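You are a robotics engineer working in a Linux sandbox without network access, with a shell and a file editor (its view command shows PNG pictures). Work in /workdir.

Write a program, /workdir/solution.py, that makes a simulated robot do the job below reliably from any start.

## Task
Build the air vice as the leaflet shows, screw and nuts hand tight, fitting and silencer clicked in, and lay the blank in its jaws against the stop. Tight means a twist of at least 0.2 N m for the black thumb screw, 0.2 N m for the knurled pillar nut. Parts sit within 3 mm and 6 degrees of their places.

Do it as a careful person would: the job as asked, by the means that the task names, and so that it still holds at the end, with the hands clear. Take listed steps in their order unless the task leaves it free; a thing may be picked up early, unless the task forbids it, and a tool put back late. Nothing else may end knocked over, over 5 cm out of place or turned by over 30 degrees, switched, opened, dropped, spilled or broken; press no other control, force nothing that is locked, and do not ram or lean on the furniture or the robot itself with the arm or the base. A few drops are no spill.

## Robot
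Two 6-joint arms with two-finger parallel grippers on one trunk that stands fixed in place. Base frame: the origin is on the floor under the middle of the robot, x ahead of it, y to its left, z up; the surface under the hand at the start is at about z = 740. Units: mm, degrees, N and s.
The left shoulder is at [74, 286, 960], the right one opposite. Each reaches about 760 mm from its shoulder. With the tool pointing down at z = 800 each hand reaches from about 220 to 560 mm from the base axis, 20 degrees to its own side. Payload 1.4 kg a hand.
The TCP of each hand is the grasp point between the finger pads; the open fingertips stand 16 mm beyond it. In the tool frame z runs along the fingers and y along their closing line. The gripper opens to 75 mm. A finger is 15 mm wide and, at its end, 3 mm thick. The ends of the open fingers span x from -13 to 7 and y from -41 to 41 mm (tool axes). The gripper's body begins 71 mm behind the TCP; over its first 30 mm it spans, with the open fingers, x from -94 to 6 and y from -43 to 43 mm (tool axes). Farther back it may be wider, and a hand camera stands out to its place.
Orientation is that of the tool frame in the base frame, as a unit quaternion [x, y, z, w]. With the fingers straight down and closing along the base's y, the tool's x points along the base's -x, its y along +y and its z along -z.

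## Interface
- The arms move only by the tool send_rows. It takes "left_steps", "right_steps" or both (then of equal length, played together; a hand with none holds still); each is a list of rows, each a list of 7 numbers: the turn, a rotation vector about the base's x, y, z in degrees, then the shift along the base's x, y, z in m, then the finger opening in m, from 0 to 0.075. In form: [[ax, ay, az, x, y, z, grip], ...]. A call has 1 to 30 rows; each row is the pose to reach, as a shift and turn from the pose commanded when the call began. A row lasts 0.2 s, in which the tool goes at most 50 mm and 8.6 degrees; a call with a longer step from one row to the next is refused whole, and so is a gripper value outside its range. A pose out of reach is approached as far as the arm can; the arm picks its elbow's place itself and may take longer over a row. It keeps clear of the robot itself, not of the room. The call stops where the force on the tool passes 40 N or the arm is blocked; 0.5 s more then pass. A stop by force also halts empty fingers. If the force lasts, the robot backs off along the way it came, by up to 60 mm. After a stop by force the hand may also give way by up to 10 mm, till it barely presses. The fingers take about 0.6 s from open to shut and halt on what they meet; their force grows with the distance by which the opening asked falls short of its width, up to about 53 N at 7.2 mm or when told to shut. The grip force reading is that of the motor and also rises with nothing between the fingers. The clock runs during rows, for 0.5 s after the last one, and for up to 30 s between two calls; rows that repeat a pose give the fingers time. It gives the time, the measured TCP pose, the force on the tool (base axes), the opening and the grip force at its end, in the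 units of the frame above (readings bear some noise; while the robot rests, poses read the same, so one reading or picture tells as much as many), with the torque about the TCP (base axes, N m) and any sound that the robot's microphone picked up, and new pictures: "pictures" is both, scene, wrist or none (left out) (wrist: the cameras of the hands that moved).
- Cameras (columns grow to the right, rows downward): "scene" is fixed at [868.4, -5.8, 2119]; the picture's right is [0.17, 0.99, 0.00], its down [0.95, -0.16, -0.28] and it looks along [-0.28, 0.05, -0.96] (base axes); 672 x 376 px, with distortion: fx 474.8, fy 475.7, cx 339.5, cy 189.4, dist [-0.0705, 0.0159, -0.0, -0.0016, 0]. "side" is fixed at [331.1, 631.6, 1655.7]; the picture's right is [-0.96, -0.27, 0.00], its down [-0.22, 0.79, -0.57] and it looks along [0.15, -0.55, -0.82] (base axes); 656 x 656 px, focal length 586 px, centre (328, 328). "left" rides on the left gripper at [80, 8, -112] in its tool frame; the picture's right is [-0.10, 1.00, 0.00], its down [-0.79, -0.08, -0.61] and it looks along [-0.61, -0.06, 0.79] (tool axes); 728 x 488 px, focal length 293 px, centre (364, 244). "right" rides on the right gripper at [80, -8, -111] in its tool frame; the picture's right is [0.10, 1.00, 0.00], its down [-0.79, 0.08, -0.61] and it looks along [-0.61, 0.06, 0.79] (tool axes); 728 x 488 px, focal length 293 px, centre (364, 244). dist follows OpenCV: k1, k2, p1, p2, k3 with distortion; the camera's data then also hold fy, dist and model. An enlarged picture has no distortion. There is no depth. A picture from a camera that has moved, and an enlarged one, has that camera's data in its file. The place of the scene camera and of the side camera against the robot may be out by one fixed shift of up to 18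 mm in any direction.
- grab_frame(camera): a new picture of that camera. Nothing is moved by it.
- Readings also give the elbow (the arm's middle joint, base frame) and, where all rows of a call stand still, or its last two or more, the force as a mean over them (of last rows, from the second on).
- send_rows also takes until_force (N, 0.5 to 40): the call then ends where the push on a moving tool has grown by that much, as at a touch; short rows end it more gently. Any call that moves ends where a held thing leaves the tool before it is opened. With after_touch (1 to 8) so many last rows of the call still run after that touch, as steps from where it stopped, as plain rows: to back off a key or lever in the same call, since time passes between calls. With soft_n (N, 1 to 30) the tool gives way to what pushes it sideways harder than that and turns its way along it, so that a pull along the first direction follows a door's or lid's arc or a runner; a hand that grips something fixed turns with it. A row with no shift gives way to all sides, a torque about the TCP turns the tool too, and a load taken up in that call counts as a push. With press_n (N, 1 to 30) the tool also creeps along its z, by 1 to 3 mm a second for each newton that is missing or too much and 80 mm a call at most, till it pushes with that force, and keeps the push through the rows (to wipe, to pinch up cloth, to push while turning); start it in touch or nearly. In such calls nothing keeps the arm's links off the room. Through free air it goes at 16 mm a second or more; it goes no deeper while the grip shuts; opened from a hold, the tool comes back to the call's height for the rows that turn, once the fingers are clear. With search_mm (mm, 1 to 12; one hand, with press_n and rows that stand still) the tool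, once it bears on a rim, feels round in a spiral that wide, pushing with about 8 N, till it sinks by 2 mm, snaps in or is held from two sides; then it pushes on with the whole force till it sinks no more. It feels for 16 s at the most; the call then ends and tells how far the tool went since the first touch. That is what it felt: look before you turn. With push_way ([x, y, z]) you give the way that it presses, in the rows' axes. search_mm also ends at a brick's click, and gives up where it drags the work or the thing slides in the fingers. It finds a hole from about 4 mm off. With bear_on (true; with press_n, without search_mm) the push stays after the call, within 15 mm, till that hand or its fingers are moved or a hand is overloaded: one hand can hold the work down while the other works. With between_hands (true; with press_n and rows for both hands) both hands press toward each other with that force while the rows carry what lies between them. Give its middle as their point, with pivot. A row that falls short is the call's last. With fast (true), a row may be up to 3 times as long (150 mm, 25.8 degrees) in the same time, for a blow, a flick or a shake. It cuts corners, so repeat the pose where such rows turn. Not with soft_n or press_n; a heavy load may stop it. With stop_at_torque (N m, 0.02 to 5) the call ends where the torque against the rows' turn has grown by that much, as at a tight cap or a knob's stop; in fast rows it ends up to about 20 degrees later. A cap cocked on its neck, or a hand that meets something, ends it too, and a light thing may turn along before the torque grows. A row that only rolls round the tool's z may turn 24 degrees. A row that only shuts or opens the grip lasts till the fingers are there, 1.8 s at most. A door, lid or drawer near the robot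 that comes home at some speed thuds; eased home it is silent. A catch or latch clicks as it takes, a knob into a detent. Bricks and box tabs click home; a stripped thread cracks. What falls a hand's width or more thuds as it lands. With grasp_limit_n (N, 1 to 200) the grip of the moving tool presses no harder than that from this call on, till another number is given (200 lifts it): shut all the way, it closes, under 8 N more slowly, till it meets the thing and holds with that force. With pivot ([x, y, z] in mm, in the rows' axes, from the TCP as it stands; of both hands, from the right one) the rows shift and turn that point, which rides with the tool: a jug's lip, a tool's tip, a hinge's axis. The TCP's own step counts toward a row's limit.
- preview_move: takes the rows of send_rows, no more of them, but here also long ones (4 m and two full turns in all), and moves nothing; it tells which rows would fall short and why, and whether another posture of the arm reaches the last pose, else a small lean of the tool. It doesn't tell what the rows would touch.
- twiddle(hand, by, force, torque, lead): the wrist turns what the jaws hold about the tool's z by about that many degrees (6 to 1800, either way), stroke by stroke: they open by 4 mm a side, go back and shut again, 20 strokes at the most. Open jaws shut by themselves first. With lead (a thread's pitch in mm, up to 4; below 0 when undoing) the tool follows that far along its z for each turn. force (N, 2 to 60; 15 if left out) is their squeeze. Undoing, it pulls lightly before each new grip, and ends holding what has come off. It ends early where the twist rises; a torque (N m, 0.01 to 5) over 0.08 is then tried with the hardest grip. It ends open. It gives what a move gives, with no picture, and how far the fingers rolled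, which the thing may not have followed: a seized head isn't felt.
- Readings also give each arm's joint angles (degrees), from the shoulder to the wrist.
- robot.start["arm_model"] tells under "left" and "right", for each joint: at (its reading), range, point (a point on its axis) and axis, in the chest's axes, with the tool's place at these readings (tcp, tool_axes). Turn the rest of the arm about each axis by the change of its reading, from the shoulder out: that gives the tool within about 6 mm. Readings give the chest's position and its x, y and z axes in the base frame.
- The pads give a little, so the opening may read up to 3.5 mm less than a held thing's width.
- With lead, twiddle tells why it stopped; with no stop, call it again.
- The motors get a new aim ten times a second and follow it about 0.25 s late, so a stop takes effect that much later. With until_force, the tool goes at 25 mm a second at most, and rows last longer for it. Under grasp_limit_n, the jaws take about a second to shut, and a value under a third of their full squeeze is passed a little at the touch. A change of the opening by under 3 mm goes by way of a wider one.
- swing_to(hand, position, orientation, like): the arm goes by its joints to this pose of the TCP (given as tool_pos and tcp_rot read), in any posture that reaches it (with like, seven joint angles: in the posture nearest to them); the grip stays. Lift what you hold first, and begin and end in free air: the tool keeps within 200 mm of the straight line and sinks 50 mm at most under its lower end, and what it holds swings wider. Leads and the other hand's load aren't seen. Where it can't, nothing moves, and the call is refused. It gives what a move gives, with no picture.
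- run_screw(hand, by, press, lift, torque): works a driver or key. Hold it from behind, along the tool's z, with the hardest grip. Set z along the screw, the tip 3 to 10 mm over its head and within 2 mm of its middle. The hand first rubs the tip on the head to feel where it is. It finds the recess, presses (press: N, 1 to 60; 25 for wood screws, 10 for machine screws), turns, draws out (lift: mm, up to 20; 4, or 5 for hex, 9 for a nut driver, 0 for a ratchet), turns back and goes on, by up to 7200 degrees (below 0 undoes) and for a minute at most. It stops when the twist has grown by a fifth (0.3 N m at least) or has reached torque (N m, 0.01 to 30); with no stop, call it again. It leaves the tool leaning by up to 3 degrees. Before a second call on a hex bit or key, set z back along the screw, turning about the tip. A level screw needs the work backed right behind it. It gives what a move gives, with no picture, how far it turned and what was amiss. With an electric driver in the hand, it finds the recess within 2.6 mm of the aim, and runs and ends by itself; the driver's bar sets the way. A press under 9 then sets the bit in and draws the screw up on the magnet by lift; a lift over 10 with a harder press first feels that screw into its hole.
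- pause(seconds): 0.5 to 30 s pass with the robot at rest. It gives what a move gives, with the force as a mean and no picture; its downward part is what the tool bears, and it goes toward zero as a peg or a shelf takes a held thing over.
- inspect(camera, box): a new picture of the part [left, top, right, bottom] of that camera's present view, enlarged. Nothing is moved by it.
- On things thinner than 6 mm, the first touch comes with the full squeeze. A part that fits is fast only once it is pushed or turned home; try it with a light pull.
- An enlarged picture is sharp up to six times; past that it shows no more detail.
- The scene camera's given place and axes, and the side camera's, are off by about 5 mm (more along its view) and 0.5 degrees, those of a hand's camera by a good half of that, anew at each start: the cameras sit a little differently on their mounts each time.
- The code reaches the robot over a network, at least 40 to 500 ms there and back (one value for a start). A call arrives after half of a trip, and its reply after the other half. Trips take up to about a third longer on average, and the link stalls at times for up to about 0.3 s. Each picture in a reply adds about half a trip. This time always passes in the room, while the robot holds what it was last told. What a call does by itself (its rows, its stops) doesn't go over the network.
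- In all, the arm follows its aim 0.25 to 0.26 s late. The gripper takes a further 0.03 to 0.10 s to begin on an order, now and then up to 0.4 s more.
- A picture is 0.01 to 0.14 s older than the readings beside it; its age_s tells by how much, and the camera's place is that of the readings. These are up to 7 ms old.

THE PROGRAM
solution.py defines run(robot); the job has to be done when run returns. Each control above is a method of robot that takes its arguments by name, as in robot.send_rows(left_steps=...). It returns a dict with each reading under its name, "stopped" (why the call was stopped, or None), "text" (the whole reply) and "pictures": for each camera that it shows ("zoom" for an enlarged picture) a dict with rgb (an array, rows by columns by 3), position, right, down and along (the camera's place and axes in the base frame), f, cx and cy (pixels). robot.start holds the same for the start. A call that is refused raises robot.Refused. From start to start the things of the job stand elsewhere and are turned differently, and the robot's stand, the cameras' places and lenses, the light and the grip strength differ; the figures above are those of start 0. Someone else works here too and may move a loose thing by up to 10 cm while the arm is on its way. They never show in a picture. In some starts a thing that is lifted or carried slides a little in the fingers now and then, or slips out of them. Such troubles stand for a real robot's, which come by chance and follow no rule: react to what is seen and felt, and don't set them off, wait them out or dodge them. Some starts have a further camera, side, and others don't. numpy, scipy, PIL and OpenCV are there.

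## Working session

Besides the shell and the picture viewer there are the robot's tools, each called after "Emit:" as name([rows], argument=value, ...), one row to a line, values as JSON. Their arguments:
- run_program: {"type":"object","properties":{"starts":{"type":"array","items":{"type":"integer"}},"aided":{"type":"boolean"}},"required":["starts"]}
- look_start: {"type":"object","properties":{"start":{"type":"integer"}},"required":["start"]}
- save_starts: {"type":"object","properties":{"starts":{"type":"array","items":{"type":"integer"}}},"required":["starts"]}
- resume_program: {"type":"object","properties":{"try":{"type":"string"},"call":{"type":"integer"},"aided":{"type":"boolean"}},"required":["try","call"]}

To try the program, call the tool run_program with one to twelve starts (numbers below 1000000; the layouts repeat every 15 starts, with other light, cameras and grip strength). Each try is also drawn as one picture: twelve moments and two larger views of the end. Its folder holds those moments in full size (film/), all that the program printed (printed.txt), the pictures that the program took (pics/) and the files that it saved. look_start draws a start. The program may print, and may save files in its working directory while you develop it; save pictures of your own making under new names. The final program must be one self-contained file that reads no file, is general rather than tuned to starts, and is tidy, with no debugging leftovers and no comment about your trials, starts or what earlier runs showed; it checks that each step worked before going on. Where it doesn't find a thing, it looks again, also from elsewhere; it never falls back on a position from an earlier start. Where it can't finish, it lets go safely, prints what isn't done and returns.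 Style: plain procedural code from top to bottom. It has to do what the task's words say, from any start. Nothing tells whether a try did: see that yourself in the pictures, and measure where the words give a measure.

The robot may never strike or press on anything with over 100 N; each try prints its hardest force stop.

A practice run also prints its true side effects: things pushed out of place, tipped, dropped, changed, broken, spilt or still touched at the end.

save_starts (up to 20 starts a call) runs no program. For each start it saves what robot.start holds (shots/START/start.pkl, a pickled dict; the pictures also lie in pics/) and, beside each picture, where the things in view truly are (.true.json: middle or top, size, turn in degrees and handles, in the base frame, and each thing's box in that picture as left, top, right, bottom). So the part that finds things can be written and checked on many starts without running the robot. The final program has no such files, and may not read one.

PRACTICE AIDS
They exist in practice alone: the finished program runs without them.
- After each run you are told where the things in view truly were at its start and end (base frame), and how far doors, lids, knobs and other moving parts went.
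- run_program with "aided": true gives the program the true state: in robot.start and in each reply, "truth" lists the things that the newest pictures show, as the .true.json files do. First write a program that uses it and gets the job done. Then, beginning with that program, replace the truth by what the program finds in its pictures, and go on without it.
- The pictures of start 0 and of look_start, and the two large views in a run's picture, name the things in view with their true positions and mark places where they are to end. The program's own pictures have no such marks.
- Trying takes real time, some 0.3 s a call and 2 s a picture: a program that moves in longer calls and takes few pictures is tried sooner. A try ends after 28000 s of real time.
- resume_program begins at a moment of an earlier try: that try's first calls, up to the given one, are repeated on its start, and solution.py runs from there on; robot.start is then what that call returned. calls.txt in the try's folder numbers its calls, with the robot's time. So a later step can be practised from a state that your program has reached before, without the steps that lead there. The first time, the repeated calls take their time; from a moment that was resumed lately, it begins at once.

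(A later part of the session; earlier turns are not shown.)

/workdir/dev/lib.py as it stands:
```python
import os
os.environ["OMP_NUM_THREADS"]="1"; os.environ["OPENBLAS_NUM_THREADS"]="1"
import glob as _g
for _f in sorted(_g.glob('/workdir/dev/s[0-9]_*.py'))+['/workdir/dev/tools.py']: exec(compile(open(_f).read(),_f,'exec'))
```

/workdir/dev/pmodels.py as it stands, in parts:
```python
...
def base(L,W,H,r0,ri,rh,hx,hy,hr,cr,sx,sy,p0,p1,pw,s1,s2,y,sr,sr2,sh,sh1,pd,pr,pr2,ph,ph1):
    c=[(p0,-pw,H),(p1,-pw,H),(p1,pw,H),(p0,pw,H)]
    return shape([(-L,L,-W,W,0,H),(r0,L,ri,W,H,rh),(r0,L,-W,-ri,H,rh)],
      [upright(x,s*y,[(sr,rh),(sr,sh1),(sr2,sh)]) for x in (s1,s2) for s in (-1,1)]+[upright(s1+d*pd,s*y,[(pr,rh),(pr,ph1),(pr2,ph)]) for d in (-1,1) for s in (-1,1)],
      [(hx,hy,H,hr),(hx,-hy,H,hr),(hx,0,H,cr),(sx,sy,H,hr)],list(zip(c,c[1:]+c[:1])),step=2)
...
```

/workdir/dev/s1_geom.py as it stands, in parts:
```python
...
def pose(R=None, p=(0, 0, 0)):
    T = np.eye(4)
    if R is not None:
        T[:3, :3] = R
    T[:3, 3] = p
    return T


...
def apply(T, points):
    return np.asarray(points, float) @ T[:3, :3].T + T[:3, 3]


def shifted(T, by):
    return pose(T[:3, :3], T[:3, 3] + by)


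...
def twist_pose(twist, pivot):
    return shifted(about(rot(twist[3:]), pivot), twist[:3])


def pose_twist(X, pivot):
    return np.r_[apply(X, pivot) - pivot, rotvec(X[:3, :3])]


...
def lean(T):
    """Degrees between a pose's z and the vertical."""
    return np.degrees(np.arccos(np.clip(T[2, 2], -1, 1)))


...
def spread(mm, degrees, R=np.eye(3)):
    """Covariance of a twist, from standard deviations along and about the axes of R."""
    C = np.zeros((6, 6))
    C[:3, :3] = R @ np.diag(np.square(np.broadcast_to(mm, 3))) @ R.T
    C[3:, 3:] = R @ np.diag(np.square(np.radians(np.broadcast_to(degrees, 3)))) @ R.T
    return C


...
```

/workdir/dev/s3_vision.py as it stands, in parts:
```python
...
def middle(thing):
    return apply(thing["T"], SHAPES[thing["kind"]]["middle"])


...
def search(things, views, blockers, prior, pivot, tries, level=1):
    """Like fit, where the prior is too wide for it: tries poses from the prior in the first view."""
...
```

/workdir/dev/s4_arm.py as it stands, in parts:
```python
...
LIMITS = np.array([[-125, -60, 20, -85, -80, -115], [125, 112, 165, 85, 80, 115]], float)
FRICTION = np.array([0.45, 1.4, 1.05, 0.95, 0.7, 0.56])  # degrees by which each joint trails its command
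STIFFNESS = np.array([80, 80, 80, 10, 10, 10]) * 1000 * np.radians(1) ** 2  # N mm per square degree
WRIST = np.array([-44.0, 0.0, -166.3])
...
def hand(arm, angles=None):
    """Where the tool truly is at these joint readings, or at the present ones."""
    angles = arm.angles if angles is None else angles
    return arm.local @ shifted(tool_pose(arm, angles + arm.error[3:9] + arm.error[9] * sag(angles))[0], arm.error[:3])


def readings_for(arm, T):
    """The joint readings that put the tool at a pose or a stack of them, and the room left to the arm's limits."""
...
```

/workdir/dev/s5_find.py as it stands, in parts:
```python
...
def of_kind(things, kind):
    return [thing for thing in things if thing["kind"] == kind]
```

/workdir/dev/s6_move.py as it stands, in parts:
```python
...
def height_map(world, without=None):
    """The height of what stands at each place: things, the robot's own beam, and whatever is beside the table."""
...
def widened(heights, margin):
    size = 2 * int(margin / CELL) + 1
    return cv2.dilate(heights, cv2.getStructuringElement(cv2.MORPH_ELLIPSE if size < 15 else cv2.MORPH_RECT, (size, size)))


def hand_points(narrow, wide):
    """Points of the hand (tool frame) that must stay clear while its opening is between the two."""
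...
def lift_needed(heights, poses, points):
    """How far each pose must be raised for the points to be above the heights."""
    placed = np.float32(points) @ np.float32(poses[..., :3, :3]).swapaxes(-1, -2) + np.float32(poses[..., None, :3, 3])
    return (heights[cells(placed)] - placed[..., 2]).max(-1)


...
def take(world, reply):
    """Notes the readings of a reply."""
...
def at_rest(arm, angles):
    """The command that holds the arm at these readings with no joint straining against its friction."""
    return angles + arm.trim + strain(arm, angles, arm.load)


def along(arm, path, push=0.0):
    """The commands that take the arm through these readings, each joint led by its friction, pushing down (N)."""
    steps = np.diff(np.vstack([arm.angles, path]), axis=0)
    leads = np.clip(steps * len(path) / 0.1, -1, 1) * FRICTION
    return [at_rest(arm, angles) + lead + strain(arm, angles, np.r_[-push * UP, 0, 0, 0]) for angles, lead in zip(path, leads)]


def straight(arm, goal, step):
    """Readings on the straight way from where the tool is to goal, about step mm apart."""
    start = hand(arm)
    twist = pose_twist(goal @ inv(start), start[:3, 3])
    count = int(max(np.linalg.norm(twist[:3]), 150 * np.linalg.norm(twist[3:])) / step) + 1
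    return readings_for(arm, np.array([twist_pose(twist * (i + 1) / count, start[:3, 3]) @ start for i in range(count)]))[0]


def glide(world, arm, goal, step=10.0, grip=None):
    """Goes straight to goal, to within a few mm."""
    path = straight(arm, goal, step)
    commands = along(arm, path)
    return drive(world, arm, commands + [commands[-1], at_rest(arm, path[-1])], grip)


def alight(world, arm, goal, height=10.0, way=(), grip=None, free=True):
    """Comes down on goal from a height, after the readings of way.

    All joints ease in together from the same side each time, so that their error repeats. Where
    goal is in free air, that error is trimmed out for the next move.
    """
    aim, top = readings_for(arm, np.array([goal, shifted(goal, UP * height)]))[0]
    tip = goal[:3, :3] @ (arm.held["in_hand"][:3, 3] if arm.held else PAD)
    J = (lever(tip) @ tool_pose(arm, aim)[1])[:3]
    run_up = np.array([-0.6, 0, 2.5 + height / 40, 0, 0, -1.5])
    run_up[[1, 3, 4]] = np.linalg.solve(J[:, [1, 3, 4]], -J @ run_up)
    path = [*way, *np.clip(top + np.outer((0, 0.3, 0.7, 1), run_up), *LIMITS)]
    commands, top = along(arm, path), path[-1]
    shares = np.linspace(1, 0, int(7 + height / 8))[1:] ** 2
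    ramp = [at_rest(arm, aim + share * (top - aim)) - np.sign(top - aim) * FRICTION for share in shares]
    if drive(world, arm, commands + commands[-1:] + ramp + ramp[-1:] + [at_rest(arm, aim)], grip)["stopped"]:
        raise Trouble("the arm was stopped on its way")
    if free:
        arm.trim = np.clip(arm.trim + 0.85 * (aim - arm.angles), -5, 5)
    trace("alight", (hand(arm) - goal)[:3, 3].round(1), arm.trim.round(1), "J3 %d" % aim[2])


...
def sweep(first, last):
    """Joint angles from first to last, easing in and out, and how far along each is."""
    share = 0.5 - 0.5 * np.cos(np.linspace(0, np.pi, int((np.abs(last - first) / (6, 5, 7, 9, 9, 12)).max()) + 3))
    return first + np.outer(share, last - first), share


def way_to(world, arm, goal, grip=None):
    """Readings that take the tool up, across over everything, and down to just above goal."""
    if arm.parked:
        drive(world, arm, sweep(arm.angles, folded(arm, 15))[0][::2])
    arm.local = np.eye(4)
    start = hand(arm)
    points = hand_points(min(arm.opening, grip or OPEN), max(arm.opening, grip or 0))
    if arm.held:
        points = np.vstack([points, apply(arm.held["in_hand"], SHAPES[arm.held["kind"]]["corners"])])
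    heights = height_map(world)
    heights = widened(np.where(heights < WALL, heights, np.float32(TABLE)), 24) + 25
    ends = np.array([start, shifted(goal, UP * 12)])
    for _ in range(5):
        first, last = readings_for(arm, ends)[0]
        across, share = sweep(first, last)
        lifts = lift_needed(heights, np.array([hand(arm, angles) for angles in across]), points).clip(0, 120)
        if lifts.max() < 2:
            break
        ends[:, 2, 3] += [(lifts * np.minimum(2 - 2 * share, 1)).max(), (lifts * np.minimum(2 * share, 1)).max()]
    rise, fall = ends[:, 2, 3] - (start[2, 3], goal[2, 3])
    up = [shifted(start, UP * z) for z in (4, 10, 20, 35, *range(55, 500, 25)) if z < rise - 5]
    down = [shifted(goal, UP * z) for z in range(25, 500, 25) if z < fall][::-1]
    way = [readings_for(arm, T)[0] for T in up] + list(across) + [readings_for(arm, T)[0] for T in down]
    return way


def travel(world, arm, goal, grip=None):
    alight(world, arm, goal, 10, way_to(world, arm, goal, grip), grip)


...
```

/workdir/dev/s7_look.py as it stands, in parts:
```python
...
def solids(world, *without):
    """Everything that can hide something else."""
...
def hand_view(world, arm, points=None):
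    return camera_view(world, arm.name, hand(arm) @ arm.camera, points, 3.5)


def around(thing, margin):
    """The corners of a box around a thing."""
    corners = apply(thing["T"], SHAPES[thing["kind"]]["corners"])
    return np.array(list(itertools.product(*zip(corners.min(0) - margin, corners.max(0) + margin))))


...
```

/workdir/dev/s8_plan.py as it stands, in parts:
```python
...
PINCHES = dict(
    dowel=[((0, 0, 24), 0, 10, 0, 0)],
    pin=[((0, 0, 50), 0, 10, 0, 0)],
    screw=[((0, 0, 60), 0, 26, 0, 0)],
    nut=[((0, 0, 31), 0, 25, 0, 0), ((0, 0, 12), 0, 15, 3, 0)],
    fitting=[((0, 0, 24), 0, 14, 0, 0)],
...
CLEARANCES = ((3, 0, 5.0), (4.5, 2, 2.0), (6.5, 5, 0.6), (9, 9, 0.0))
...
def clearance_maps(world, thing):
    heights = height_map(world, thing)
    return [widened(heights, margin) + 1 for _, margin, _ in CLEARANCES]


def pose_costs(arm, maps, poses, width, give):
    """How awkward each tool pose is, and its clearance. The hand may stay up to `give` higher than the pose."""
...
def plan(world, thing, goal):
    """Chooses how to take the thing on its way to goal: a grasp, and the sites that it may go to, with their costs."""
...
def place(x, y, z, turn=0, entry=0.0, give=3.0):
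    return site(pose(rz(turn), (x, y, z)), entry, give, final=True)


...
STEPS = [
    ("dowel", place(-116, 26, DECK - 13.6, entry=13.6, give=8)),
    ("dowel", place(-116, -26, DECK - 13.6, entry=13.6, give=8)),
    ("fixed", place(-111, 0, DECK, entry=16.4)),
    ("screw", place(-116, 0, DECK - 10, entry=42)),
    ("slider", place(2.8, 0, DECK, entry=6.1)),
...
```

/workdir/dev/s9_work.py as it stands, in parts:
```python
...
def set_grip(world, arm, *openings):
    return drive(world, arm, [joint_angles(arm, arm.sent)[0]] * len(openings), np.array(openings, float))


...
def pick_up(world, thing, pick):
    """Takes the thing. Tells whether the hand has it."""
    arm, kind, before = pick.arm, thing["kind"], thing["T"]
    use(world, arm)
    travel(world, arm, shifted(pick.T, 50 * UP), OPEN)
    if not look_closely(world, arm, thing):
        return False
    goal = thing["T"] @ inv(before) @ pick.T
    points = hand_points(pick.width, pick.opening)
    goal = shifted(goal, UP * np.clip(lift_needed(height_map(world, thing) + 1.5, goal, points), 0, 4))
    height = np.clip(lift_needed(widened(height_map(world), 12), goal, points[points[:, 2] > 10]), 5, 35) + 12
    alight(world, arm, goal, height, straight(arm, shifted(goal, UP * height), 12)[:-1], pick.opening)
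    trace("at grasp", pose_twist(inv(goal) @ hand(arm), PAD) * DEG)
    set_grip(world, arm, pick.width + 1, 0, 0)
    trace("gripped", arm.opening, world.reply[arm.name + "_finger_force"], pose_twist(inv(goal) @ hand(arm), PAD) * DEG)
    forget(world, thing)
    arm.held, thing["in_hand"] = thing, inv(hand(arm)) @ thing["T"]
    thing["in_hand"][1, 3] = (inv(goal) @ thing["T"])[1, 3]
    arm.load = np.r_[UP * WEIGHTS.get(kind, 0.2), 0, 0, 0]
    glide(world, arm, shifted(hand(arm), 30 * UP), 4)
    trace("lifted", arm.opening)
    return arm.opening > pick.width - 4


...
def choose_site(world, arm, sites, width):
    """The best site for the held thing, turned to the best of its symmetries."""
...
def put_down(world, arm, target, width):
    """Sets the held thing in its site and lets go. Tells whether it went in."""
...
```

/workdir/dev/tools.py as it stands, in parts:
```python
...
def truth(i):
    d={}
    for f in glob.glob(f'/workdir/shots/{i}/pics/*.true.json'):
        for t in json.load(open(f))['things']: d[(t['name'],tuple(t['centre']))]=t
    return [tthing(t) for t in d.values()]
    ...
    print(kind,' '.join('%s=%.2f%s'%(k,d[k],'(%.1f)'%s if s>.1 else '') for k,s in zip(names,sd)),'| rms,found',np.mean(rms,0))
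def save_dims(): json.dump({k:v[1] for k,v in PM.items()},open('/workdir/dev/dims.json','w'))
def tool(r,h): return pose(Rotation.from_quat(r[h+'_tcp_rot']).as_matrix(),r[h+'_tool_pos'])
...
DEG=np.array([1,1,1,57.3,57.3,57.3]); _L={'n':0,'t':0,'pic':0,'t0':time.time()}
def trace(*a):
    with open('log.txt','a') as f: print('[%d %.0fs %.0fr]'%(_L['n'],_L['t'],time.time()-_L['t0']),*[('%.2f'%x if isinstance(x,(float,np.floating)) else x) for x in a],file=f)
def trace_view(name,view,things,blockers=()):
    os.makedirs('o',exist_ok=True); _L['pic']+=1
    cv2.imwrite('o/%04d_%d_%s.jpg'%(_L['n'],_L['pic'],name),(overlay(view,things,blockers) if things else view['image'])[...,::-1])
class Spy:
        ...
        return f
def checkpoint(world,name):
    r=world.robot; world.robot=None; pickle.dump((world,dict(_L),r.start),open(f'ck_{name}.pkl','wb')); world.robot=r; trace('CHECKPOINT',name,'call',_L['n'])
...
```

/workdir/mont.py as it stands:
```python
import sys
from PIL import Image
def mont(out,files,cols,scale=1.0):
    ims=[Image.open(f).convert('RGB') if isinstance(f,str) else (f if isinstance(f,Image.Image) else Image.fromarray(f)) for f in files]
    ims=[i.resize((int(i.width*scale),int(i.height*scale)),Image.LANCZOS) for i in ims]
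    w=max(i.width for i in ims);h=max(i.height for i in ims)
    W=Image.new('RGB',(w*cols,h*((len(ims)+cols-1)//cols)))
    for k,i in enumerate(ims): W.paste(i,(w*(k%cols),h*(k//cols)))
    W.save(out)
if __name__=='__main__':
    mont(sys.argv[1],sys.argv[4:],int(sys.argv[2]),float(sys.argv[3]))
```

```bash
cd /workdir; dev/L | grep -v -e bearings -e lifted -e "at grasp" | tail -n +19
```

```text
[55 132s 43r] alight [0.5 -0.5 -0.5] [0.1 -0.1 0.6 -0.6 0. 0. ] J3 58
[56 132s 44r] closely dowel 0.80 131 [-0.8 -0.76 0.24 -0.59 0.17 0.01]
[57 136s 47r] alight [3.2 -0.7 0.4] [0. -0. 0.5 0.1 -0. -0.1] J3 63
[58 141s 52r] gripped 8.60 59.10 [-0.48 -2.88 -0.9 0.68 0.22 -0. ]
[59 144s 56r] site True 0.00 [565.52 222.99 748. ] 9
[61 152s 67r] alight [-3. -0.4 -0.4] [0.1 -0.1 0.6 -0.5 -0.1 -0.2] J3 61
[64 152s 70r] held dowel 0.93 82 [0.13 0.23 0.76 0.63 0.42 0.01]
[65 157s 75r] alight [-1.2 1.2 0.7] [0.1 -0.1 0.6 -0.5 -0.1 -0.2] J3 63
[65 157s 75r] peck 0 [-1.14 1.19 12.8 ] early 0
[66 158s 77r] bear 1 0.00 [-0.5 0.2 -3.9] [1.9, -0.1, 0.4]
[66 158s 77r] height 4.28 of 13.60
[67 160s 79r] bear 1 0.00 [-0.3 0. 0. ] [0.1, -0.2, 0.8]
[67 160s 79r] height -0.64 of 13.60
[69 164s 83r] CHECKPOINT s1 call 69
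[71 164s 84r] depth 0.90 [-116.03 -26.36 7.38]
[71 164s 87r] plan fixed left pick 0.00 direct 2000.00 0.12 via 4.18 tilt 0.13 J3 88.94
[72 174s 92r] alight [-1. 0.8 -0.8] [0.1 0. 0.2 -0.3 0.1 0. ] J3 85
[73 174s 94r] closely fixed 0.96 346 [-1.24 0.67 -0.71 -0.07 -0.05 -0.02]
[74 178s 96r] alight [3.9 -0.4 0.3] [0.1 0.2 0.1 0.6 0.1 0.1] J3 89
[75 180s 98r] gripped 37.60 59.60 [-1.2 -1.85 -0.53 0.46 -0.49 0.09]
[76 182s 101r] site False 4.18 [460. 50. 740.] 9
[77 188s 108r] alight [-0.5 -0.6 3.5] [0.1 0.3 0.6 -0.2 -0. 0.3] J3 73
[78 188s 109r] held fixed 0.89 374 [0.71 -0.8 0.47 -0.01 0.02 0.61]
[79 192s 113r] alight [0.3 -0.3 2.3] [0.1 0.3 0.6 -0.2 -0. 0.3] J3 74
[79 192s 113r] peck 0 [0.29 -0.42 0.82] early 0
[81 196s 117r] plan fixed left pick 0.06 direct 0.12 0.12 via 1000.00 tilt 20.00 J3 73.00
[83 205s 124r] alight [-2. 1.6 -3.7] [0.1 0.1 0.2 -0.2 -0.1 0.1] J3 68
[84 205s 125r] closely fixed 0.94 356 [-0.76 -1.41 0.7 -0.59 0.18 -0.24]
[85 209s 129r] alight [2. -1.5 -0.2] [0.1 0.1 0.2 0.3 -0. 0.1] J3 73
[86 211s 131r] gripped 37.60 60.10 [0.53 0.94 0.17 -0.19 0.07 0.03]
[87 214s 134r] site True 0.12 [591.51 217.95 761.6 ] 9
[89 221s 145r] alight [0.2 -0.9 4.4] [0.2 0.4 0.4 -0.1 -0.1 -0. ] J3 63
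[92 221s 148r] held fixed 0.91 547 [-0.5 0.92 0.4 0.06 0.02 0.02]
[93 226s 154r] alight [0.9 -0. 0.8] [0.2 0.4 0.4 -0.1 -0.1 -0. ] J3 65
[93 226s 154r] peck 0 [0.94 -0.01 15.66] early 0
[94 227s 157r] bear 1 0.00 [-0.8 0.9 -4.1] [0.5, 0.6, -1.4]
[94 227s 157r] height 6.59 of 16.40
[95 229s 159r] bear 1 0.00 [-0.8 0.5 0.7] [-6.6, 0.1, -0.9]
[95 229s 159r] height -0.29 of 16.40
[97 233s 162r] CHECKPOINT s2 call 97
[99 233s 164r] depth 0.91 [-111.41 -0.53 21.74]
[99 233s 166r] plan screw right pick 0.00 direct 2000.00 0.12 via 4.28 tilt 0.28 J3 62.92
[102 250s 175r] alight [0.3 0. 2.6] [0.1 -0. 0.5 -0.5 0.2 0.2] J3 56
[103 250s 176r] closely screw 0.61 197 [-1.92 -3.41 -0.68 -0.43 -0.02 5.41]
[104 255s 179r] alight [2.6 0.1 -1.3] [-0. 0. 0.3 0.3 0.2 0.1] J3 65
[105 261s 185r] gripped 25.70 59.50 [-0.86 -1.88 1.18 0.59 -0.23 0.03]
[106 264s 188r] site False 4.28 [463.06 -86.39 743.26] 9
[107 270s 195r] alight [-2.9 -2.8 -0. ] [0.1 0.2 -0.1 -0.2 0.3 0.2] J3 62
[108 270s 196r] held screw 0.88 212 [-3.07 0.77 4.71 1.19 1.6 -0. ]
[109 274s 199r] alight [0. 0.6 -0.7] [0.1 0.2 -0.1 -0.2 0.3 0.2] J3 64
[109 274s 199r] peck 0 [0.01 0.16 9.83] early 0
[110 276s 201r] bear 1 0.00 [-0.6 -1.1 -6.9] [2.7, 2.4, -0.6]
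[110 276s 201r] height -2.05 of 12
[112 280s 208r] plan screw left pick 0.09 direct 0.19 0.12 via 1000.00 tilt 25.00 J3 62.66
[115 295s 218r] alight [-2. 3.5 -7.1] [0.1 -0. 0.1 -0.3 0.1 0.1] J3 55
[116 295s 219r] closely screw 0.71 183 [1.66 -5.32 1.53 0.03 0.7 -0.03]
[117 300s 222r] alight [-1.2 2.1 -3.3] [0. 0.1 -0.7 0.2 -0. 0. ] J3 58
[118 302s 224r] gripped 25.70 59.80 [3.16 0.58 1.96 0.17 0.26 0.03]
[119 304s 227r] site True 0.18 [591.52 222.95 751.6 ] 9
[120 310s 233r] alight [1.4 0.5 2. ] [-0. -0.3 0.4 -0.7 -0. 0. ] J3 59
[123 310s 237r] held screw 0.86 237 [0.31 -0.02 -1.39 0.71 0.32 -0.31]
[124 315s 242r] alight [0.4 -0.7 3.4] [-0. -0.3 0.4 -0.7 -0. 0. ] J3 62
[124 315s 242r] peck 0 [1. -0.79 43.91] early 0
[125 316s 245r] bear 1 0.00 [-1. -0.5 -4.1] [1.3, 0.4, -0.9]
[125 316s 245r] height 34.75 of 42
[126 318s 250r] bear 1 0.00 [-1.6 -0.1 -3.3] [-4.3, -0.3, -1.2]
[126 318s 250r] height 17.43 of 42
[127 321s 256r] bear 1 0.00 [0.3 -1.2 2.1] [0.5, -0.8, 1.1]
[127 321s 256r] height 6.06 of 42
[128 322s 260r] bear 1 0.00 [0.4 -1.5 6.4] [2.9, 0.7, 4.1]
[128 322s 260r] height 7.28 of 42
[129 326s 269r] bear 3 1.50 [-0.2 -2.1 2.3] [-5.3, 1.1, 1.8]
[129 326s 269r] height 5.36 of 42
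[130 327s 272r] bear 1 0.00 [0. -2.5 6. ] [-1.3, 0.4, 1.4]
[130 327s 272r] height 5.66 of 42
[131 331s 281r] bear 3 1.50 [-0.1 -1.8 4. ] [-5.4, 0.6, 2.1]
[131 331s 281r] height 5.64 of 42
[132 335s 290r] bear 5 3.00 [-0.4 -2. 2.9] [-5.2, -0.2, 3.8]
[132 335s 290r] height 5.22 of 42
[133 338s 295r] alight [-0.1 -0.2 1.5] [-0. -0.3 0.4 -0.7 -0. 0. ] J3 63
[133 338s 295r] peck 1 [-0.34 0.35 41.97] early 0
[134 340s 298r] bear 1 0.00 [0.1 -0.1 2.7] [2.1, -1.3, 3.4]
[134 340s 298r] height 41.20 of 42
[135 343s 302r] alight [-0.6 0.3 0.6] [-0. -0.3 0.4 -0.7 -0. 0. ] J3 62
[135 343s 302r] peck 2 [-0.23 -0.25 41.07] early 0
[136 345s 305r] bear 1 0.00 [-1.1 -0.3 -1.8] [-6.8, -0.9, -1.0]
[136 345s 305r] height 34.32 of 42
[137 347s 310r] bear 1 0.00 [-1.2 -0.1 -3.6] [-7.2, 0.3, -1.9]
[137 347s 310r] height 16.77 of 42
[138 349s 315r] bear 1 0.00 [-0.1 -0.9 2.5] [1.8, -0.5, 1.4]
[138 349s 315r] height 5.92 of 42
[139 351s 318r] bear 1 0.00 [0.3 -0.3 6. ] [2.2, 1.1, 3.6]
[139 351s 318r] height 6.60 of 42
[140 354s 326r] bear 3 1.50 [-0.4 -1.8 2.5] [-3.6, -0.2, 2.3]
[140 354s 326r] height 5.10 of 42
[141 356s 331r] bear 1 0.00 [-0.3 -2.2 5.6] [-3.9, 0.5, 1.7]
[141 356s 331r] height 5.32 of 42
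[142 360s 339r] bear 3 1.50 [-0.2 -2.1 3.4] [1.4, 1.1, 3.6]
[142 360s 339r] height 5.37 of 42
[143 363s 348r] bear 5 3.00 [-0.1 -1.9 2.1] [-0.5, 0.6, 5.1]
[143 363s 348r] height 4.80 of 42
[144 369s 357r] alight [-0.3 -0.6 0.8] [0.1 -0. 0.1 -0.4 0.1 0.2] J3 61
[147 369s 361r] held screw 0.86 242 [0.08 0.04 -2.02 -0.43 2.36 0.22]
[148 373s 368r] alight [1. 0.4 0.8] [0.1 -0. 0.1 -0.4 0.1 0.2] J3 66
[148 373s 368r] peck 3 [1.95 1.49 41.27] early 0
[149 375s 372r] bear 1 0.00 [1.1 0.5 4.3] [1.2, -0.9, 2.8]
[149 375s 372r] height 41.81 of 42
[150 378s 376r] alight [0.2 0.3 0.4] [0.1 -0. 0.1 -0.4 0.1 0.2] J3 67
[150 378s 376r] peck 4 [-0.84 0.12 40.9 ] early 0
[151 380s 380r] bear 1 0.00 [0. -0.4 -3.8] [2.7, 0.0, -0.4]
[151 380s 380r] height 32.14 of 42
[152 382s 387r] bear 1 0.00 [0.3 0.4 -3.7] [0.6, 0.2, -0.8]
[152 382s 387r] height 14.43 of 42
[153 384s 392r] bear 1 0.00 [1.6 -0.2 5.4] [1.2, 0.0, 2.8]
[153 384s 392r] height 7.09 of 42
[154 386s 396r] bear 1 0.00 [1.3 -1.6 6.8] [-0.4, 0.5, 4.0]
[154 386s 396r] height 7.64 of 42
[155 390s 406r] bear 3 1.50 [1.2 -1.2 2.6] [-2.7, -0.9, 2.8]
[155 390s 406r] height 6.54 of 42
[156 393s 414r] bear 5 3.00 [0.8 -1.8 2.1] [-6.0, 0.5, 4.4]
[156 393s 414r] height 5.64 of 42
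[157 397s 420r] alight [-0. -1.1 -0.2] [0.1 -0. 0.1 -0.4 0.1 0.2] J3 65
[157 397s 420r] peck 5 [1.06 -1.83 40.28] early 0
[158 398s 423r] bear 1 0.00 [-1.1 0. -6.3] [2.2, -0.3, -1.5]
[158 398s 423r] height 29.03 of 42
[159 400s 429r] bear 1 0.00 [-2.1 -0.4 -4.4] [-5.5, 0.3, -1.8]
[159 400s 429r] height 10.60 of 42
[160 402s 433r] bear 1 0.00 [-0.5 -0.4 6. ] [3.1, 0.5, 4.7]
[160 402s 433r] height 7.08 of 42
[161 404s 437r] bear 1 0.00 [-0.5 -0.3 6. ] [2.5, 0.0, 4.8]
[161 404s 437r] height 7.12 of 42
[162 407s 449r] bear 3 1.50 [-0.9 -0.9 2.3] [-1.7, -0.3, 3.8]
[162 407s 449r] height 6.10 of 42
[163 411s 459r] bear 5 3.00 [-1.3 -1.5 2.1] [-4.0, 0.5, 4.5]
[163 411s 459r] height 5.19 of 42
[164 416s 468r] alight [-0.8 0.2 -0.1] [0.2 0.2 -0.4 -0.1 0.4 0.3] J3 64
[167 416s 471r] held screw 0.86 240 [-0.21 0.03 -1.62 -0.36 1.69 0.2 ]
[168 421s 477r] alight [0. 1. 1.6] [0.2 0.2 -0.4 -0.1 0.4 0.3] J3 69
[168 421s 477r] peck 6 [-0.16 2.43 42.06] early 0
[169 423s 481r] bear 1 0.00 [-0.1 0.4 3.5] [-1.0, 0.1, 2.2]
[169 423s 481r] height 41.57 of 42
[170 426s 488r] alight [1. 0. 0.5] [0.2 0.2 -0.4 -0.1 0.4 0.3] J3 69
[170 426s 488r] peck 7 [0.44 -1.49 41.02] early 0
[171 428s 493r] bear 1 0.00 [-0.2 0.1 -4.3] [-3.3, 0.2, -1.5]
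[171 428s 493r] height 31.72 of 42
[172 430s 499r] bear 1 0.00 [-0.1 0.3 -2.8] [-0.7, 0.2, -0.9]
[172 430s 499r] height 14.94 of 42
[173 432s 505r] bear 1 0.00 [1. -0.5 5. ] [-1.9, 0.0, 1.6]
[173 432s 505r] height 6.66 of 42
[174 433s 509r] bear 1 0.00 [1. 0.3 6.6] [-6.3, 0.5, 2.4]
[174 433s 509r] height 6.72 of 42
[175 437s 516r] bear 3 1.50 [0.4 -0.2 3.2] [-8.7, 0.6, 1.9]
[175 437s 516r] height 5.74 of 42
[176 441s 524r] bear 5 3.00 [0.4 -0.8 3.2] [-5.3, 0.8, 4.6]
[176 441s 524r] height 5.98 of 42
[177 444s 530r] alight [0.4 0.4 0.3] [0.2 0.2 -0.4 -0.1 0.4 0.3] J3 68
[177 444s 530r] peck 8 [1.94 0.77 40.81] early 0
[178 446s 533r] bear 1 0.00 [0.2 -0.2 4.2] [3.1, -0.3, 3.6]
[178 446s 533r] height 41.64 of 42
[179 450s 538r] alight [0.7 0.1 1.2] [0.1 0.1 0.1 -0.5 0.4 0.1] J3 67
[182 450s 543r] held screw 0.85 240 [-0.22 0.01 -0.65 0.04 0.5 -0.02]
[183 455s 549r] alight [1. -0.6 -0.9] [0.1 0.1 0.1 -0.5 0.4 0.1] J3 70
[183 455s 549r] peck 9 [-0.44 -0.35 39.6 ] early 0.37
[184 456s 552r] bear 1 0.00 [0.5 -0. -4.3] [-6.0, -1.3, -1.8]
[184 456s 552r] height 29.94 of 41.63
[185 458s 558r] bear 1 0.00 [0.5 -0.7 -2.2] [-4.3, -0.4, -0.8]
[185 458s 558r] height 13.73 of 41.63
[186 460s 564r] bear 1 0.00 [1.6 -2. 5.6] [-2.4, 0.3, 2.9]
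[186 460s 564r] height 6.67 of 41.63
[187 462s 570r] bear 1 0.00 [1.6 -1.7 6.4] [-3.2, 0.0, 3.1]
[187 462s 570r] height 6.76 of 41.63
[188 466s 579r] bear 3 1.50 [1.4 -2.3 2.7] [-4.1, -0.4, 2.8]
[188 466s 579r] height 5.71 of 41.63
[189 470s 587r] bear 5 3.00 [1. -2. 2.1] [-4.0, -0.2, 6.3]
[189 470s 587r] height 5.63 of 41.63
[190 473s 592r] alight [-0.2 0.8 -1.1] [0.1 0.1 0.1 -0.5 0.4 0.1] J3 69
[190 473s 592r] peck 10 [0.35 -1.17 39.42] early 0.37
[191 475s 595r] bear 1 0.00 [-2.3 0.5 -6.5] [-6.5, 0.8, -1.9]
[191 475s 595r] height 27.71 of 41.63
[192 477s 600r] bear 1 0.00 [-2.2 0.6 -4.6] [-7.1, -0.2, -1.1]
[192 477s 600r] height 9.07 of 41.63
[193 478s 604r] bear 1 0.00 [-0.7 0.6 5.5] [0.6, -0.9, 3.3]
[193 478s 604r] height 5.98 of 41.63
[194 480s 608r] bear 1 0.00 [-0.8 0.3 5.6] [1.4, 0.9, 3.6]
[194 480s 608r] height 6.21 of 41.63
[195 484s 618r] bear 3 1.50 [-1.4 -0.2 2.4] [-7.1, 0.4, 2.8]
[195 484s 618r] height 4.89 of 41.63
[196 485s 622r] bear 1 0.00 [-0.8 0.3 5.3] [-1.6, 0.0, 3.5]
[196 485s 622r] height 5.83 of 41.63
[197 489s 633r] bear 3 1.50 [-1.5 -0.8 2.9] [-1.3, 0.2, 4.0]
[197 489s 633r] height 5.52 of 41.63
[198 493s 645r] bear 5 3.00 [-1.6 0.3 1.8] [-3.9, 0.6, 4.2]
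[198 493s 645r] height 4.20 of 41.63
[199 494s 649r] bear 1 0.00 [-1.2 -1.1 4.3] [-2.4, 0.5, 3.1]
[199 494s 649r] height 4.65 of 41.63
[200 498s 657r] bear 3 1.50 [-1.6 -0.5 3. ] [-5.6, 1.2, 3.4]
[200 498s 657r] height 4.17 of 41.63
[201 502s 666r] bear 5 3.00 [-1.6 -0.3 2.1] [-6.0, 1.2, 4.7]
[201 502s 666r] height 3.43 of 41.63
[202 505s 669r] alight [-0. 0.3 -0.5] [0.1 0.1 0.1 -0.5 0.4 0.1] J3 69
[202 505s 669r] peck 11 [0.61 2.04 40.02] early 0.37
[203 506s 672r] bear 1 0.00 [-0.5 0.6 2.7] [6.4, 0.0, 4.0]
[203 506s 672r] height 39.16 of 41.63
[204 510s 678r] bear 3 1.50 [-1.3 0. 2.7] [-0.3, 0.1, 3.5]
[204 510s 678r] height 38.48 of 41.63
[205 514s 685r] bear 5 3.00 [-1.7 0.7 2.6] [-4.1, -0.2, 4.1]
[205 514s 685r] height 37.91 of 41.63
```

```bash
cd /workdir/dev
python3 - <<'E'
s=open('s6_move.py').read()
s=s.replace('''def travel(world, arm, goal, grip=None):
    alight(world, arm, goal, 10, way_to(world, arm, goal, grip), grip)''','''def travel(world, arm, goal, height=10.0, grip=None):
    alight(world, arm, goal, height, way_to(world, arm, shifted(goal, UP * height), grip), grip)''')
s=s.replace("ends = np.array([start, shifted(goal, UP * 12)])","ends = np.array([start, goal])")
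s=s.replace("for z in range(25, 500, 25) if z < fall]","for z in range(12, 500, 25) if z < fall]")
s=s.replace('''    way = [readings_for(arm, T)[0] for T in up] + list(across) + [readings_for(arm, T)[0] for T in down]
    return way''','''    return [readings_for(arm, T)[0] for T in up] + list(across) + [readings_for(arm, T)[0] for T in down]''')
open('s6_move.py','w').write(s)
s=open('s9_work.py').read()
s=s.replace("travel(world, arm, shifted(pick.T, 50 * UP), OPEN)","""points = hand_points(pick.width, pick.opening)
    height = np.clip(lift_needed(widened(height_map(world), 12), pick.T, points[points[:, 2] > 10]), 5, 35) + 12
    travel(world, arm, shifted(pick.T, (height + 20) * UP), height, OPEN)""")
s=s.replace('''    points = hand_points(pick.width, pick.opening)
    goal = shifted''','''    goal = shifted''')
s=s.replace("    height = np.clip(lift_needed(widened(height_map(world), 12), goal, points[points[:, 2] > 10]), 5, 35) + 12\n","")
s+='''

# ---------------------------------------------------------------- screwing

def best_stroke(world, thing):
    """The arm, the tool poses and the opening of the longest easy stroke about the thing's head, clockwise."""
    point, _, width, _, _ = PINCHES[thing["kind"]][0]
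    maps, head, best = clearance_maps(world, thing), apply(thing["T"], point), None
    for arm, tilt in itertools.product(world.arms, range(0, 65, 5)):
        bearing = np.degrees(np.arctan2(*(head - arm.shoulder)[1::-1]))
        turns = [rz(bearing + turn) @ ry(-tilt) @ DOWN for turn in range(110, -111, -5)]
        poses = np.array([pose(R, head - R @ PAD) for R in turns])
        costs, levels = pose_costs(arm, maps, poses, width, 2.0)
        for limit in (1.5, 3, 6, 15):
            ends = np.flatnonzero(np.diff(np.r_[0, costs < limit, 0])).reshape(-1, 2)
            for first, last in ends:
                merit = (last - first - 1) / (limit + 4) / (1 + tilt / 60)
                if best is None or merit > best[0]:
                    best = merit, arm, poses[first:last], width + 2 * CLEARANCES[levels[first:last].min()][0]
    return best[1:]
'''
open('s9_work.py','w').write(s)
s=open('s8_plan.py').read()
s=s.replace('place(-116, 0, DECK - 10, entry=42)','place(-116, 0, DECK - 3.5, entry=35.5)')
open('s8_plan.py','w').write(s)
s=open('tools.py').read()
s=s[:s.index('def checkpoint')]+'''def checkpoint(world,name,say=True):
    os.makedirs('ck',exist_ok=True)
    if not os.path.exists('ck/start.pkl'): pickle.dump(world.robot.start,open('ck/start.pkl','wb'))
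    w=copy.copy(world); w.robot=None; w.grasps={}; pickle.dump((w,dict(_L)),open('ck/%d.pkl'%_L['n'],'wb'))
    if say: trace('CHECKPOINT',name)
def restore(robot,path,n=None):
    if n is None: world,L,start=pickle.load(open(path,'rb'))
    else: (world,L),start=(pickle.load(open(f'/workdir/runs/{path}/ck/{k}.pkl','rb')) for k in (n,'start'))
    _L.update(n=L['n'],t=L['t']); world.robot=robot; robot.start=start; world.grasps={}; return world
_drive=drive
def drive(world,*a,**k):
    r=_drive(world,*a,**k); checkpoint(world,'',False); return r
'''
open('tools.py','w').write(s)
E
cat > ../solution.py <<'E'
import sys
sys.path.insert(0,'/workdir/dev')
from lib import *
def run(robot):
    world=restore(Spy(robot),'/workdir/runs/023_start12/ck_s2.pkl')
    for k in (3,):
        kind,s=STEPS[k]; goal=SimpleNamespace(**dict(vars(s),T=world.base['T']@s.T))
        th=[t for t in of_kind(world.things,kind) if not t.get('home')][0]
        for i in range(3):
            pick,sites=plan(world,th,goal); arm=pick.arm
            if not pick_up(world,th,pick): return
            t=choose_site(world,arm,sites,pick.width); trace('site',t.final,t.cost,t.T[:3,3],t.gap)
            if not put_down(world,arm,t,pick.width): return
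            if t.final: break
        th['home']=True; checkpoint(world,'screw in')
    a=arm.angles.copy()
    for j,v in ((5,15),(5,-15),(0,5),(0,-5)):
        d=np.eye(6)[j]*v; drive(world,arm,[a+d*i for i in (1,2,3)]); a=a+3*d; x=arm.angles[j]; take(world,world.robot.pause(seconds=1)); trace('LAG',j,a[j]-x,a[j]-arm.angles[j])
    arm,P,op=best_stroke(world,th); trace('stroke',arm.name,len(P)*5-5,180-lean(P[0]),op)
    travel(world,arm,shifted(P[0],UP*25),20,op); alight(world,arm,P[0],20)
    A=readings_for(arm,P)[0][::2]
    for i in range(8):
        set_grip(world,arm,0,0)
        c=along(arm,A,2); drive(world,arm,c+c[-1:]); r=world.reply
        trace('turned',pose_twist(hand(arm)@inv(hand(arm,A[-1])),middle(th))*DEG,r[arm.name+'_moment'],r[arm.name+'_force'])
        set_grip(world,arm,op); c=along(arm,A[::-1]); drive(world,arm,c+c[-1:]+[at_rest(arm,A[0])])
        v=hand_view(world,arm,around(th,15)); r=search([th],[v],solids(world,th),spread((1,1,2),1),middle(th),4); trace('depth',r['support'],(inv(world.base['T'])@r['X']@th['T'])[:3,3],(hand(arm)-P[0])[:3,3]); trace_view('in',v,[])
        trace([(t['centre'],t['yaw'],t['tilt']) for t in (world.robot.truth if isinstance(world.robot.truth,list) else world.robot.truth['things']) if 'screw' in t['name']])
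E
```

```text
(no output)
```

Emit:
resume_program(try="023_start12", call=97, aided=true)

```text
start 12: the program ran to its end; ended at 433 s after 81 calls; force stops 0; side effects: none; picture: runs/024_start12/film.png
truly, at the start (base frame, mm): short dowel pin middle [400.0, 61.0, 755.0], turned 158.0 degrees; short dowel pin middle [488.0, 35.0, 755.0], turned -15.0 degrees; fixed jaw middle [467.0, 218.0, 756.0], turned 143.0 degrees; sliding jaw middle [564.0, 458.0, 756.0], turned -68.0 degrees; keeper strip middle [432.0, 430.0, 745.0], turned -67.0 degrees; stepped soft jaw middle [541.0, 317.0, 760.0], turned -1.0 degrees; keeper strip middle [746.0, 103.0, 745.0], turned -14.0 degrees; stepped soft jaw middle [688.0, 296.0, 760.0], turned -150.0 degrees; air cylinder middle [638.0, -175.0, 761.0], turned -77.0 degrees; rod guard middle [753.0, -144.0, 758.0], turned 176.0 degrees; orange tipped stop pin middle [457.0, -183.0, 777.0], turned -90.0 degrees; trial blank middle [620.0, -344.0, 750.0], turned -146.0 degrees; black thumb screw middle [508.0, -393.0, 773.0], turned 143.0 degrees; knurled pillar nut middle [490.0, -36.0, 758.0], turned 152.0 degrees; knurled pillar nut middle [513.0, -147.0, 774.0], turned -90.0 degrees; knurled pillar nut middle [492.0, -193.0, 774.0], turned -171.0 degrees
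truly, at the end (base frame, mm): short dowel pin middle [611.0, 216.0, 763.0], turned 126.0 degrees; short dowel pin middle [559.0, 216.0, 763.0], turned 159.0 degrees; fixed jaw middle [585.0, 211.0, 778.0], turned -90.0 degrees; sliding jaw middle [564.0, 458.0, 756.0], turned -68.0 degrees; keeper strip middle [432.0, 430.0, 745.0], turned -67.0 degrees; stepped soft jaw middle [541.0, 317.0, 760.0], turned -1.0 degrees; keeper strip middle [746.0, 103.0, 745.0], turned -14.0 degrees; stepped soft jaw middle [688.0, 296.0, 760.0], turned -150.0 degrees; air cylinder middle [638.0, -175.0, 761.0], turned -77.0 degrees; rod guard middle [753.0, -144.0, 758.0], turned 176.0 degrees; orange tipped stop pin middle [457.0, -183.0, 777.0], turned -90.0 degrees; trial blank middle [620.0, -344.0, 750.0], turned -146.0 degrees; black thumb screw middle [585.0, 216.0, 788.0], turned 57.0 degrees; knurled pillar nut middle [490.0, -36.0, 758.0], turned 152.0 degrees; knurled pillar nut middle [513.0, -147.0, 774.0], turned -90.0 degrees; knurled pillar nut middle [492.0, -193.0, 774.0], turned -171.0 degrees
```

```bash
cd /workdir; dev/L | grep -v -e bearings -e lifted -e "at grasp" -e " bear " | tail -n 45
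```

```text
[111 277s 101r] plan screw left pick 0.09 direct 0.19 0.12 via 1000.00 tilt 25.00 J3 62.65
[114 292s 107r] alight [-0.9 3. -4.5] [0.1 0.3 -0.2 0.1 0.1 0.1] J3 56
[115 292s 108r] closely screw 0.73 183 [0.47 -5.86 1.55 0.08 0.72 0.01]
[116 297s 110r] alight [-0.9 0.8 -2.2] [0.1 0.3 -0.6 0.3 0.1 0.1] J3 58
[117 299s 111r] gripped 25.70 59.50 [1.96 -0.16 1.39 0.04 0.16 0.03]
[118 302s 113r] site True 0.18 [591.52 222.95 758.1 ] 9
[119 308s 117r] alight [0.2 -0.1 -0.5] [0.1 -0.2 0.4 -0.5 0.1 0.1] J3 59
[122 308s 119r] held screw 0.86 234 [0.05 -0.14 -0.73 -0.37 0.21 0.18]
[123 312s 122r] alight [0.3 1.1 2.8] [0.1 -0.2 0.4 -0.5 0.1 0.1] J3 60
[123 312s 122r] peck 0 [0.75 1.22 36.86] early 0
[124 314s 123r] height 26.49 of 35.50
[125 316s 127r] height 8.94 of 35.50
[126 318s 129r] height -0.89 of 35.50
[128 322s 132r] CHECKPOINT screw in
[130 325s 133r] LAG 5 3.61 0.50
[132 328s 134r] LAG 5 -3.70 -0.40
[134 331s 135r] LAG 0 -0.39 -0.19
[136 334s 136r] LAG 0 0.25 0.25
[136 334s 137r] stroke left 150 30.00 44
[137 341s 139r] alight [-2. -0.3 -6.2] [0.1 -0.2 -0.8 0.3 -0.1 0.2] J3 41
[138 344s 140r] alight [-0.1 0.4 0.7] [0.1 0. -1.1 0.6 0. -0.1] J3 46
[140 350s 147r] turned [-0.57 2.58 -1.17 0.95 0.55 0.86] [0.27, 0.29, 0.07] [-12.5, -2.7, 0.0]
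[143 355s 152r] depth 0.69 [-116.72 -0.21 17.96] [2.63 2.08 4.27]
[143 355s 152r] [([585.0, 216.0, 792.0], 6.0, 0)]
[145 361s 160r] turned [0.06 -1.09 2.02 0.19 0.31 1.12] [0.18, 0.4, 0.09] [-11.2, -3.0, 0.9]
[148 366s 164r] depth 0.73 [-116.41 0.54 17.13] [3.12 1.69 3.73]
[148 366s 164r] [([585.0, 216.0, 791.0], -141.0, 0)]
[150 372s 171r] turned [0.1 -1.19 1.2 0.37 0.65 0.63] [0.3, 0.25, 0.07] [-13.6, -2.5, 1.6]
[153 378s 176r] depth 0.68 [-117.89 -1.15 14.04] [3.23 2.37 6.24]
[153 378s 176r] [([585.0, 216.0, 791.0], 70.0, 0)]
[155 383s 182r] turned [0.53 -1.83 6.19 -0.31 0.41 1.27] [0.16, 0.43, 0.07] [-5.2, -1.4, 3.5]
[158 389s 187r] depth 0.62 [-116.46 -0.08 15.81] [5.7 2.84 7.6 ]
[158 389s 187r] [([585.0, 216.0, 790.0], -75.0, 0)]
[160 394s 194r] turned [0.58 -3.52 4.98 -0.59 0.32 0.99] [0.1, 0.39, 0.07] [-12.7, -2.6, 1.0]
[163 400s 198r] depth 0.66 [-116.8 0.35 15.58] [3.51 1.59 3.99]
[163 400s 198r] [([585.0, 216.0, 790.0], 137.0, 0)]
[165 406s 204r] turned [-0.09 -1.25 1.62 0.09 0.39 1.21] [0.18, 0.32, 0.09] [-12.1, -2.9, 0.3]
[168 411s 208r] depth 0.66 [-116.47 0.3 14.89] [3.72 2.76 6.9 ]
[168 411s 208r] [([585.0, 216.0, 789.0], -9.0, 0)]
[170 417s 214r] turned [0.26 -2.69 4.47 -0.4 0.19 1.1 ] [0.14, 0.43, 0.06] [-13.3, -1.9, 1.9]
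[173 422s 218r] depth 0.67 [-116.42 0.26 14.88] [3.81 1.19 4.47]
[173 422s 218r] [([585.0, 216.0, 789.0], -157.0, 0)]
[175 428s 224r] turned [0.12 -1.21 1.62 0.03 0.36 1.05] [0.2, 0.33, 0.11] [-12.9, -2.3, 1.1]
[178 433s 228r] depth 0.68 [-116.37 0.28 13.73] [5.18 3.23 9.17]
[178 433s 228r] [([585.0, 216.0, 788.0], 57.0, 0)]
```

```bash
cd /workdir/dev && python3 - <<'E'
s=open('s6_move.py').read()
s=s.replace("-1, 1) * FRICTION\n    return [at_rest","-1, 1) * FRICTION + steps * DRAG\n    return [at_rest")
s=s.replace("""    ramp = [at_rest(arm, aim + share * (top - aim)) - np.sign(top - aim) * FRICTION for share in shares]""",
"""    ramp = [at_rest(arm, aim + (share + step * DRAG) * (top - aim)) - np.sign(top - aim) * FRICTION
            for share, step in zip(shares, np.diff(np.r_[1, shares]))]""")
s=s.replace("""    commands, top = along(arm, path), path[-1]""","""    commands, top = along(arm, path + path[-1:]), path[-1]""")
s=s.replace("commands + commands[-1:] + ramp + ramp[-1:]","commands + ramp")
s=s.replace("shares = np.linspace(1, 0, int(7 + height / 8))[1:] ** 2","shares = np.r_[np.linspace(1, 0, int(7 + height / 8))[1:] ** 2, 0]")
s=s.replace('''    commands = along(arm, path)
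    return drive(world, arm, commands + [commands[-1], at_rest(arm, path[-1])], grip)''','''    return drive(world, arm, along(arm, [*path, path[-1]]), grip)''')
s=s.replace('''    count = int(max(np.linalg.norm(twist[:3]), 150 * np.linalg.norm(twist[3:])) / step) + 1
    return readings_for(arm, np.array([twist_pose(twist * (i + 1) / count, start[:3, 3]) @ start for i in range(count)]))[0]''',
'''    shares = eased(max(np.linalg.norm(twist[:3]), 150 * np.linalg.norm(twist[3:])) / step)[1:]
    return readings_for(arm, np.array([twist_pose(twist * share, start[:3, 3]) @ start for share in shares]))[0]''')
s=s.replace('''def straight(''','''def eased(steps):
    """Shares from 0 to 1, slow at both ends."""
    return 0.5 - 0.5 * np.cos(np.linspace(0, np.pi, int(steps) + 3))


def straight(''')
s=s.replace("share = 0.5 - 0.5 * np.cos(np.linspace(0, np.pi, int((np.abs(last - first) / (6, 5, 7, 9, 9, 12)).max()) + 3))","share = eased((np.abs(last - first) / (7, 6, 9, 12, 12, 14)).max())")
open('s6_move.py','w').write(s)
s=open('s4_arm.py').read()
s=s.replace("FRICTION = np.array([0.45, 1.4, 1.05, 0.95, 0.7, 0.56])","FRICTION = np.array([0.45, 1.5, 1.1, 1.05, 0.75, 0.6])")
s=s.replace("STIFFNESS =","DRAG = np.array([0, 0, 0, 0.5, 0.5, 0.5])  # rows by which the wrist's joints lag behind the others\nSTIFFNESS =")
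open('s4_arm.py','w').write(s)
E
cat >> tools.py <<'E'
def true_of(world,name):
    t=world.robot.truth or []
    return [(x['centre'],x['yaw'],x['tilt']) for x in (t if isinstance(t,list) else t['things']) if name in x['name']]
E
cat > ../solution.py <<'E'
import sys
sys.path.insert(0,'/workdir/dev')
from lib import *
def run(robot):
    world=restore(Spy(robot),'024_start12',177)
    th=of_kind(world.things,'screw')[0]; th['T'][2,3]=TABLE+12
    arm,P,op=best_stroke(world,th); A=readings_for(arm,P)[0]; A=A[np.rint(eased(len(A)/3.2)*(len(A)-1)).astype(int)]
    for i,g in enumerate([23]*8+[24,22,21,0,0]):
        back=list(A[::-1][1:]) if i else []
        path=[arm.angles]+back+[A[0]]+list(A[1:])
        c=along(arm,path); drive(world,arm,c+c[-1:]*2,np.array([op]*(1+len(back))+[g]*(len(A)+2))); r=world.reply
        trace('turned',g,arm.opening,r[arm.name+'_finger_force'],pose_twist(hand(arm)@inv(hand(arm,A[-1])),middle(th))*DEG,r[arm.name+'_moment'],r[arm.name+'_force'])
        hand_view(world,arm,around(th,15)); trace(true_of(world,'screw'))
        if r['stopped']: break
    trace([k for k in r])
E
```

```text
(no output)
```

Emit:
resume_program(try="024_start12", call=177, aided=true)

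```text
start 12: the program ran to its end; ended at 498 s after 22 calls; force stops 0; side effects: vice screw is still touched; picture: runs/025_start12/film.png
truly, at the start (base frame, mm): short dowel pin middle [400.0, 61.0, 755.0], turned 158.0 degrees; short dowel pin middle [488.0, 35.0, 755.0], turned -15.0 degrees; fixed jaw middle [467.0, 218.0, 756.0], turned 143.0 degrees; sliding jaw middle [564.0, 458.0, 756.0], turned -68.0 degrees; keeper strip middle [432.0, 430.0, 745.0], turned -67.0 degrees; stepped soft jaw middle [541.0, 317.0, 760.0], turned -1.0 degrees; keeper strip middle [746.0, 103.0, 745.0], turned -14.0 degrees; stepped soft jaw middle [688.0, 296.0, 760.0], turned -150.0 degrees; air cylinder middle [638.0, -175.0, 761.0], turned -77.0 degrees; rod guard middle [753.0, -144.0, 758.0], turned 176.0 degrees; orange tipped stop pin middle [457.0, -183.0, 777.0], turned -90.0 degrees; trial blank middle [620.0, -344.0, 750.0], turned -146.0 degrees; black thumb screw middle [508.0, -393.0, 773.0], turned 143.0 degrees; knurled pillar nut middle [490.0, -36.0, 758.0], turned 152.0 degrees; knurled pillar nut middle [513.0, -147.0, 774.0], turned -90.0 degrees; knurled pillar nut middle [492.0, -193.0, 774.0], turned -171.0 degrees
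truly, at the end (base frame, mm): fixed jaw middle [585.0, 211.0, 778.0], turned -90.0 degrees; sliding jaw middle [564.0, 458.0, 756.0], turned -68.0 degrees; keeper strip middle [432.0, 430.0, 745.0], turned -67.0 degrees; stepped soft jaw middle [541.0, 317.0, 760.0], turned -1.0 degrees; keeper strip middle [746.0, 103.0, 745.0], turned -14.0 degrees; stepped soft jaw middle [688.0, 296.0, 760.0], turned -150.0 degrees; air cylinder middle [638.0, -175.0, 761.0], turned -77.0 degrees; rod guard middle [753.0, -144.0, 758.0], turned 176.0 degrees; orange tipped stop pin middle [457.0, -183.0, 777.0], turned -90.0 degrees; trial blank middle [620.0, -344.0, 750.0], turned -146.0 degrees; black thumb screw middle [585.0, 216.0, 785.0], turned 126.0 degrees; knurled pillar nut middle [490.0, -36.0, 758.0], turned 152.0 degrees; knurled pillar nut middle [513.0, -147.0, 774.0], turned -90.0 degrees; knurled pillar nut middle [492.0, -193.0, 774.0], turned -171.0 degrees; knurled pillar nut middle [518.0, -296.0, 774.0], turned 28.0 degrees; blue air fitting middle [393.0, -106.0, 753.0], turned 173.0 degrees
```

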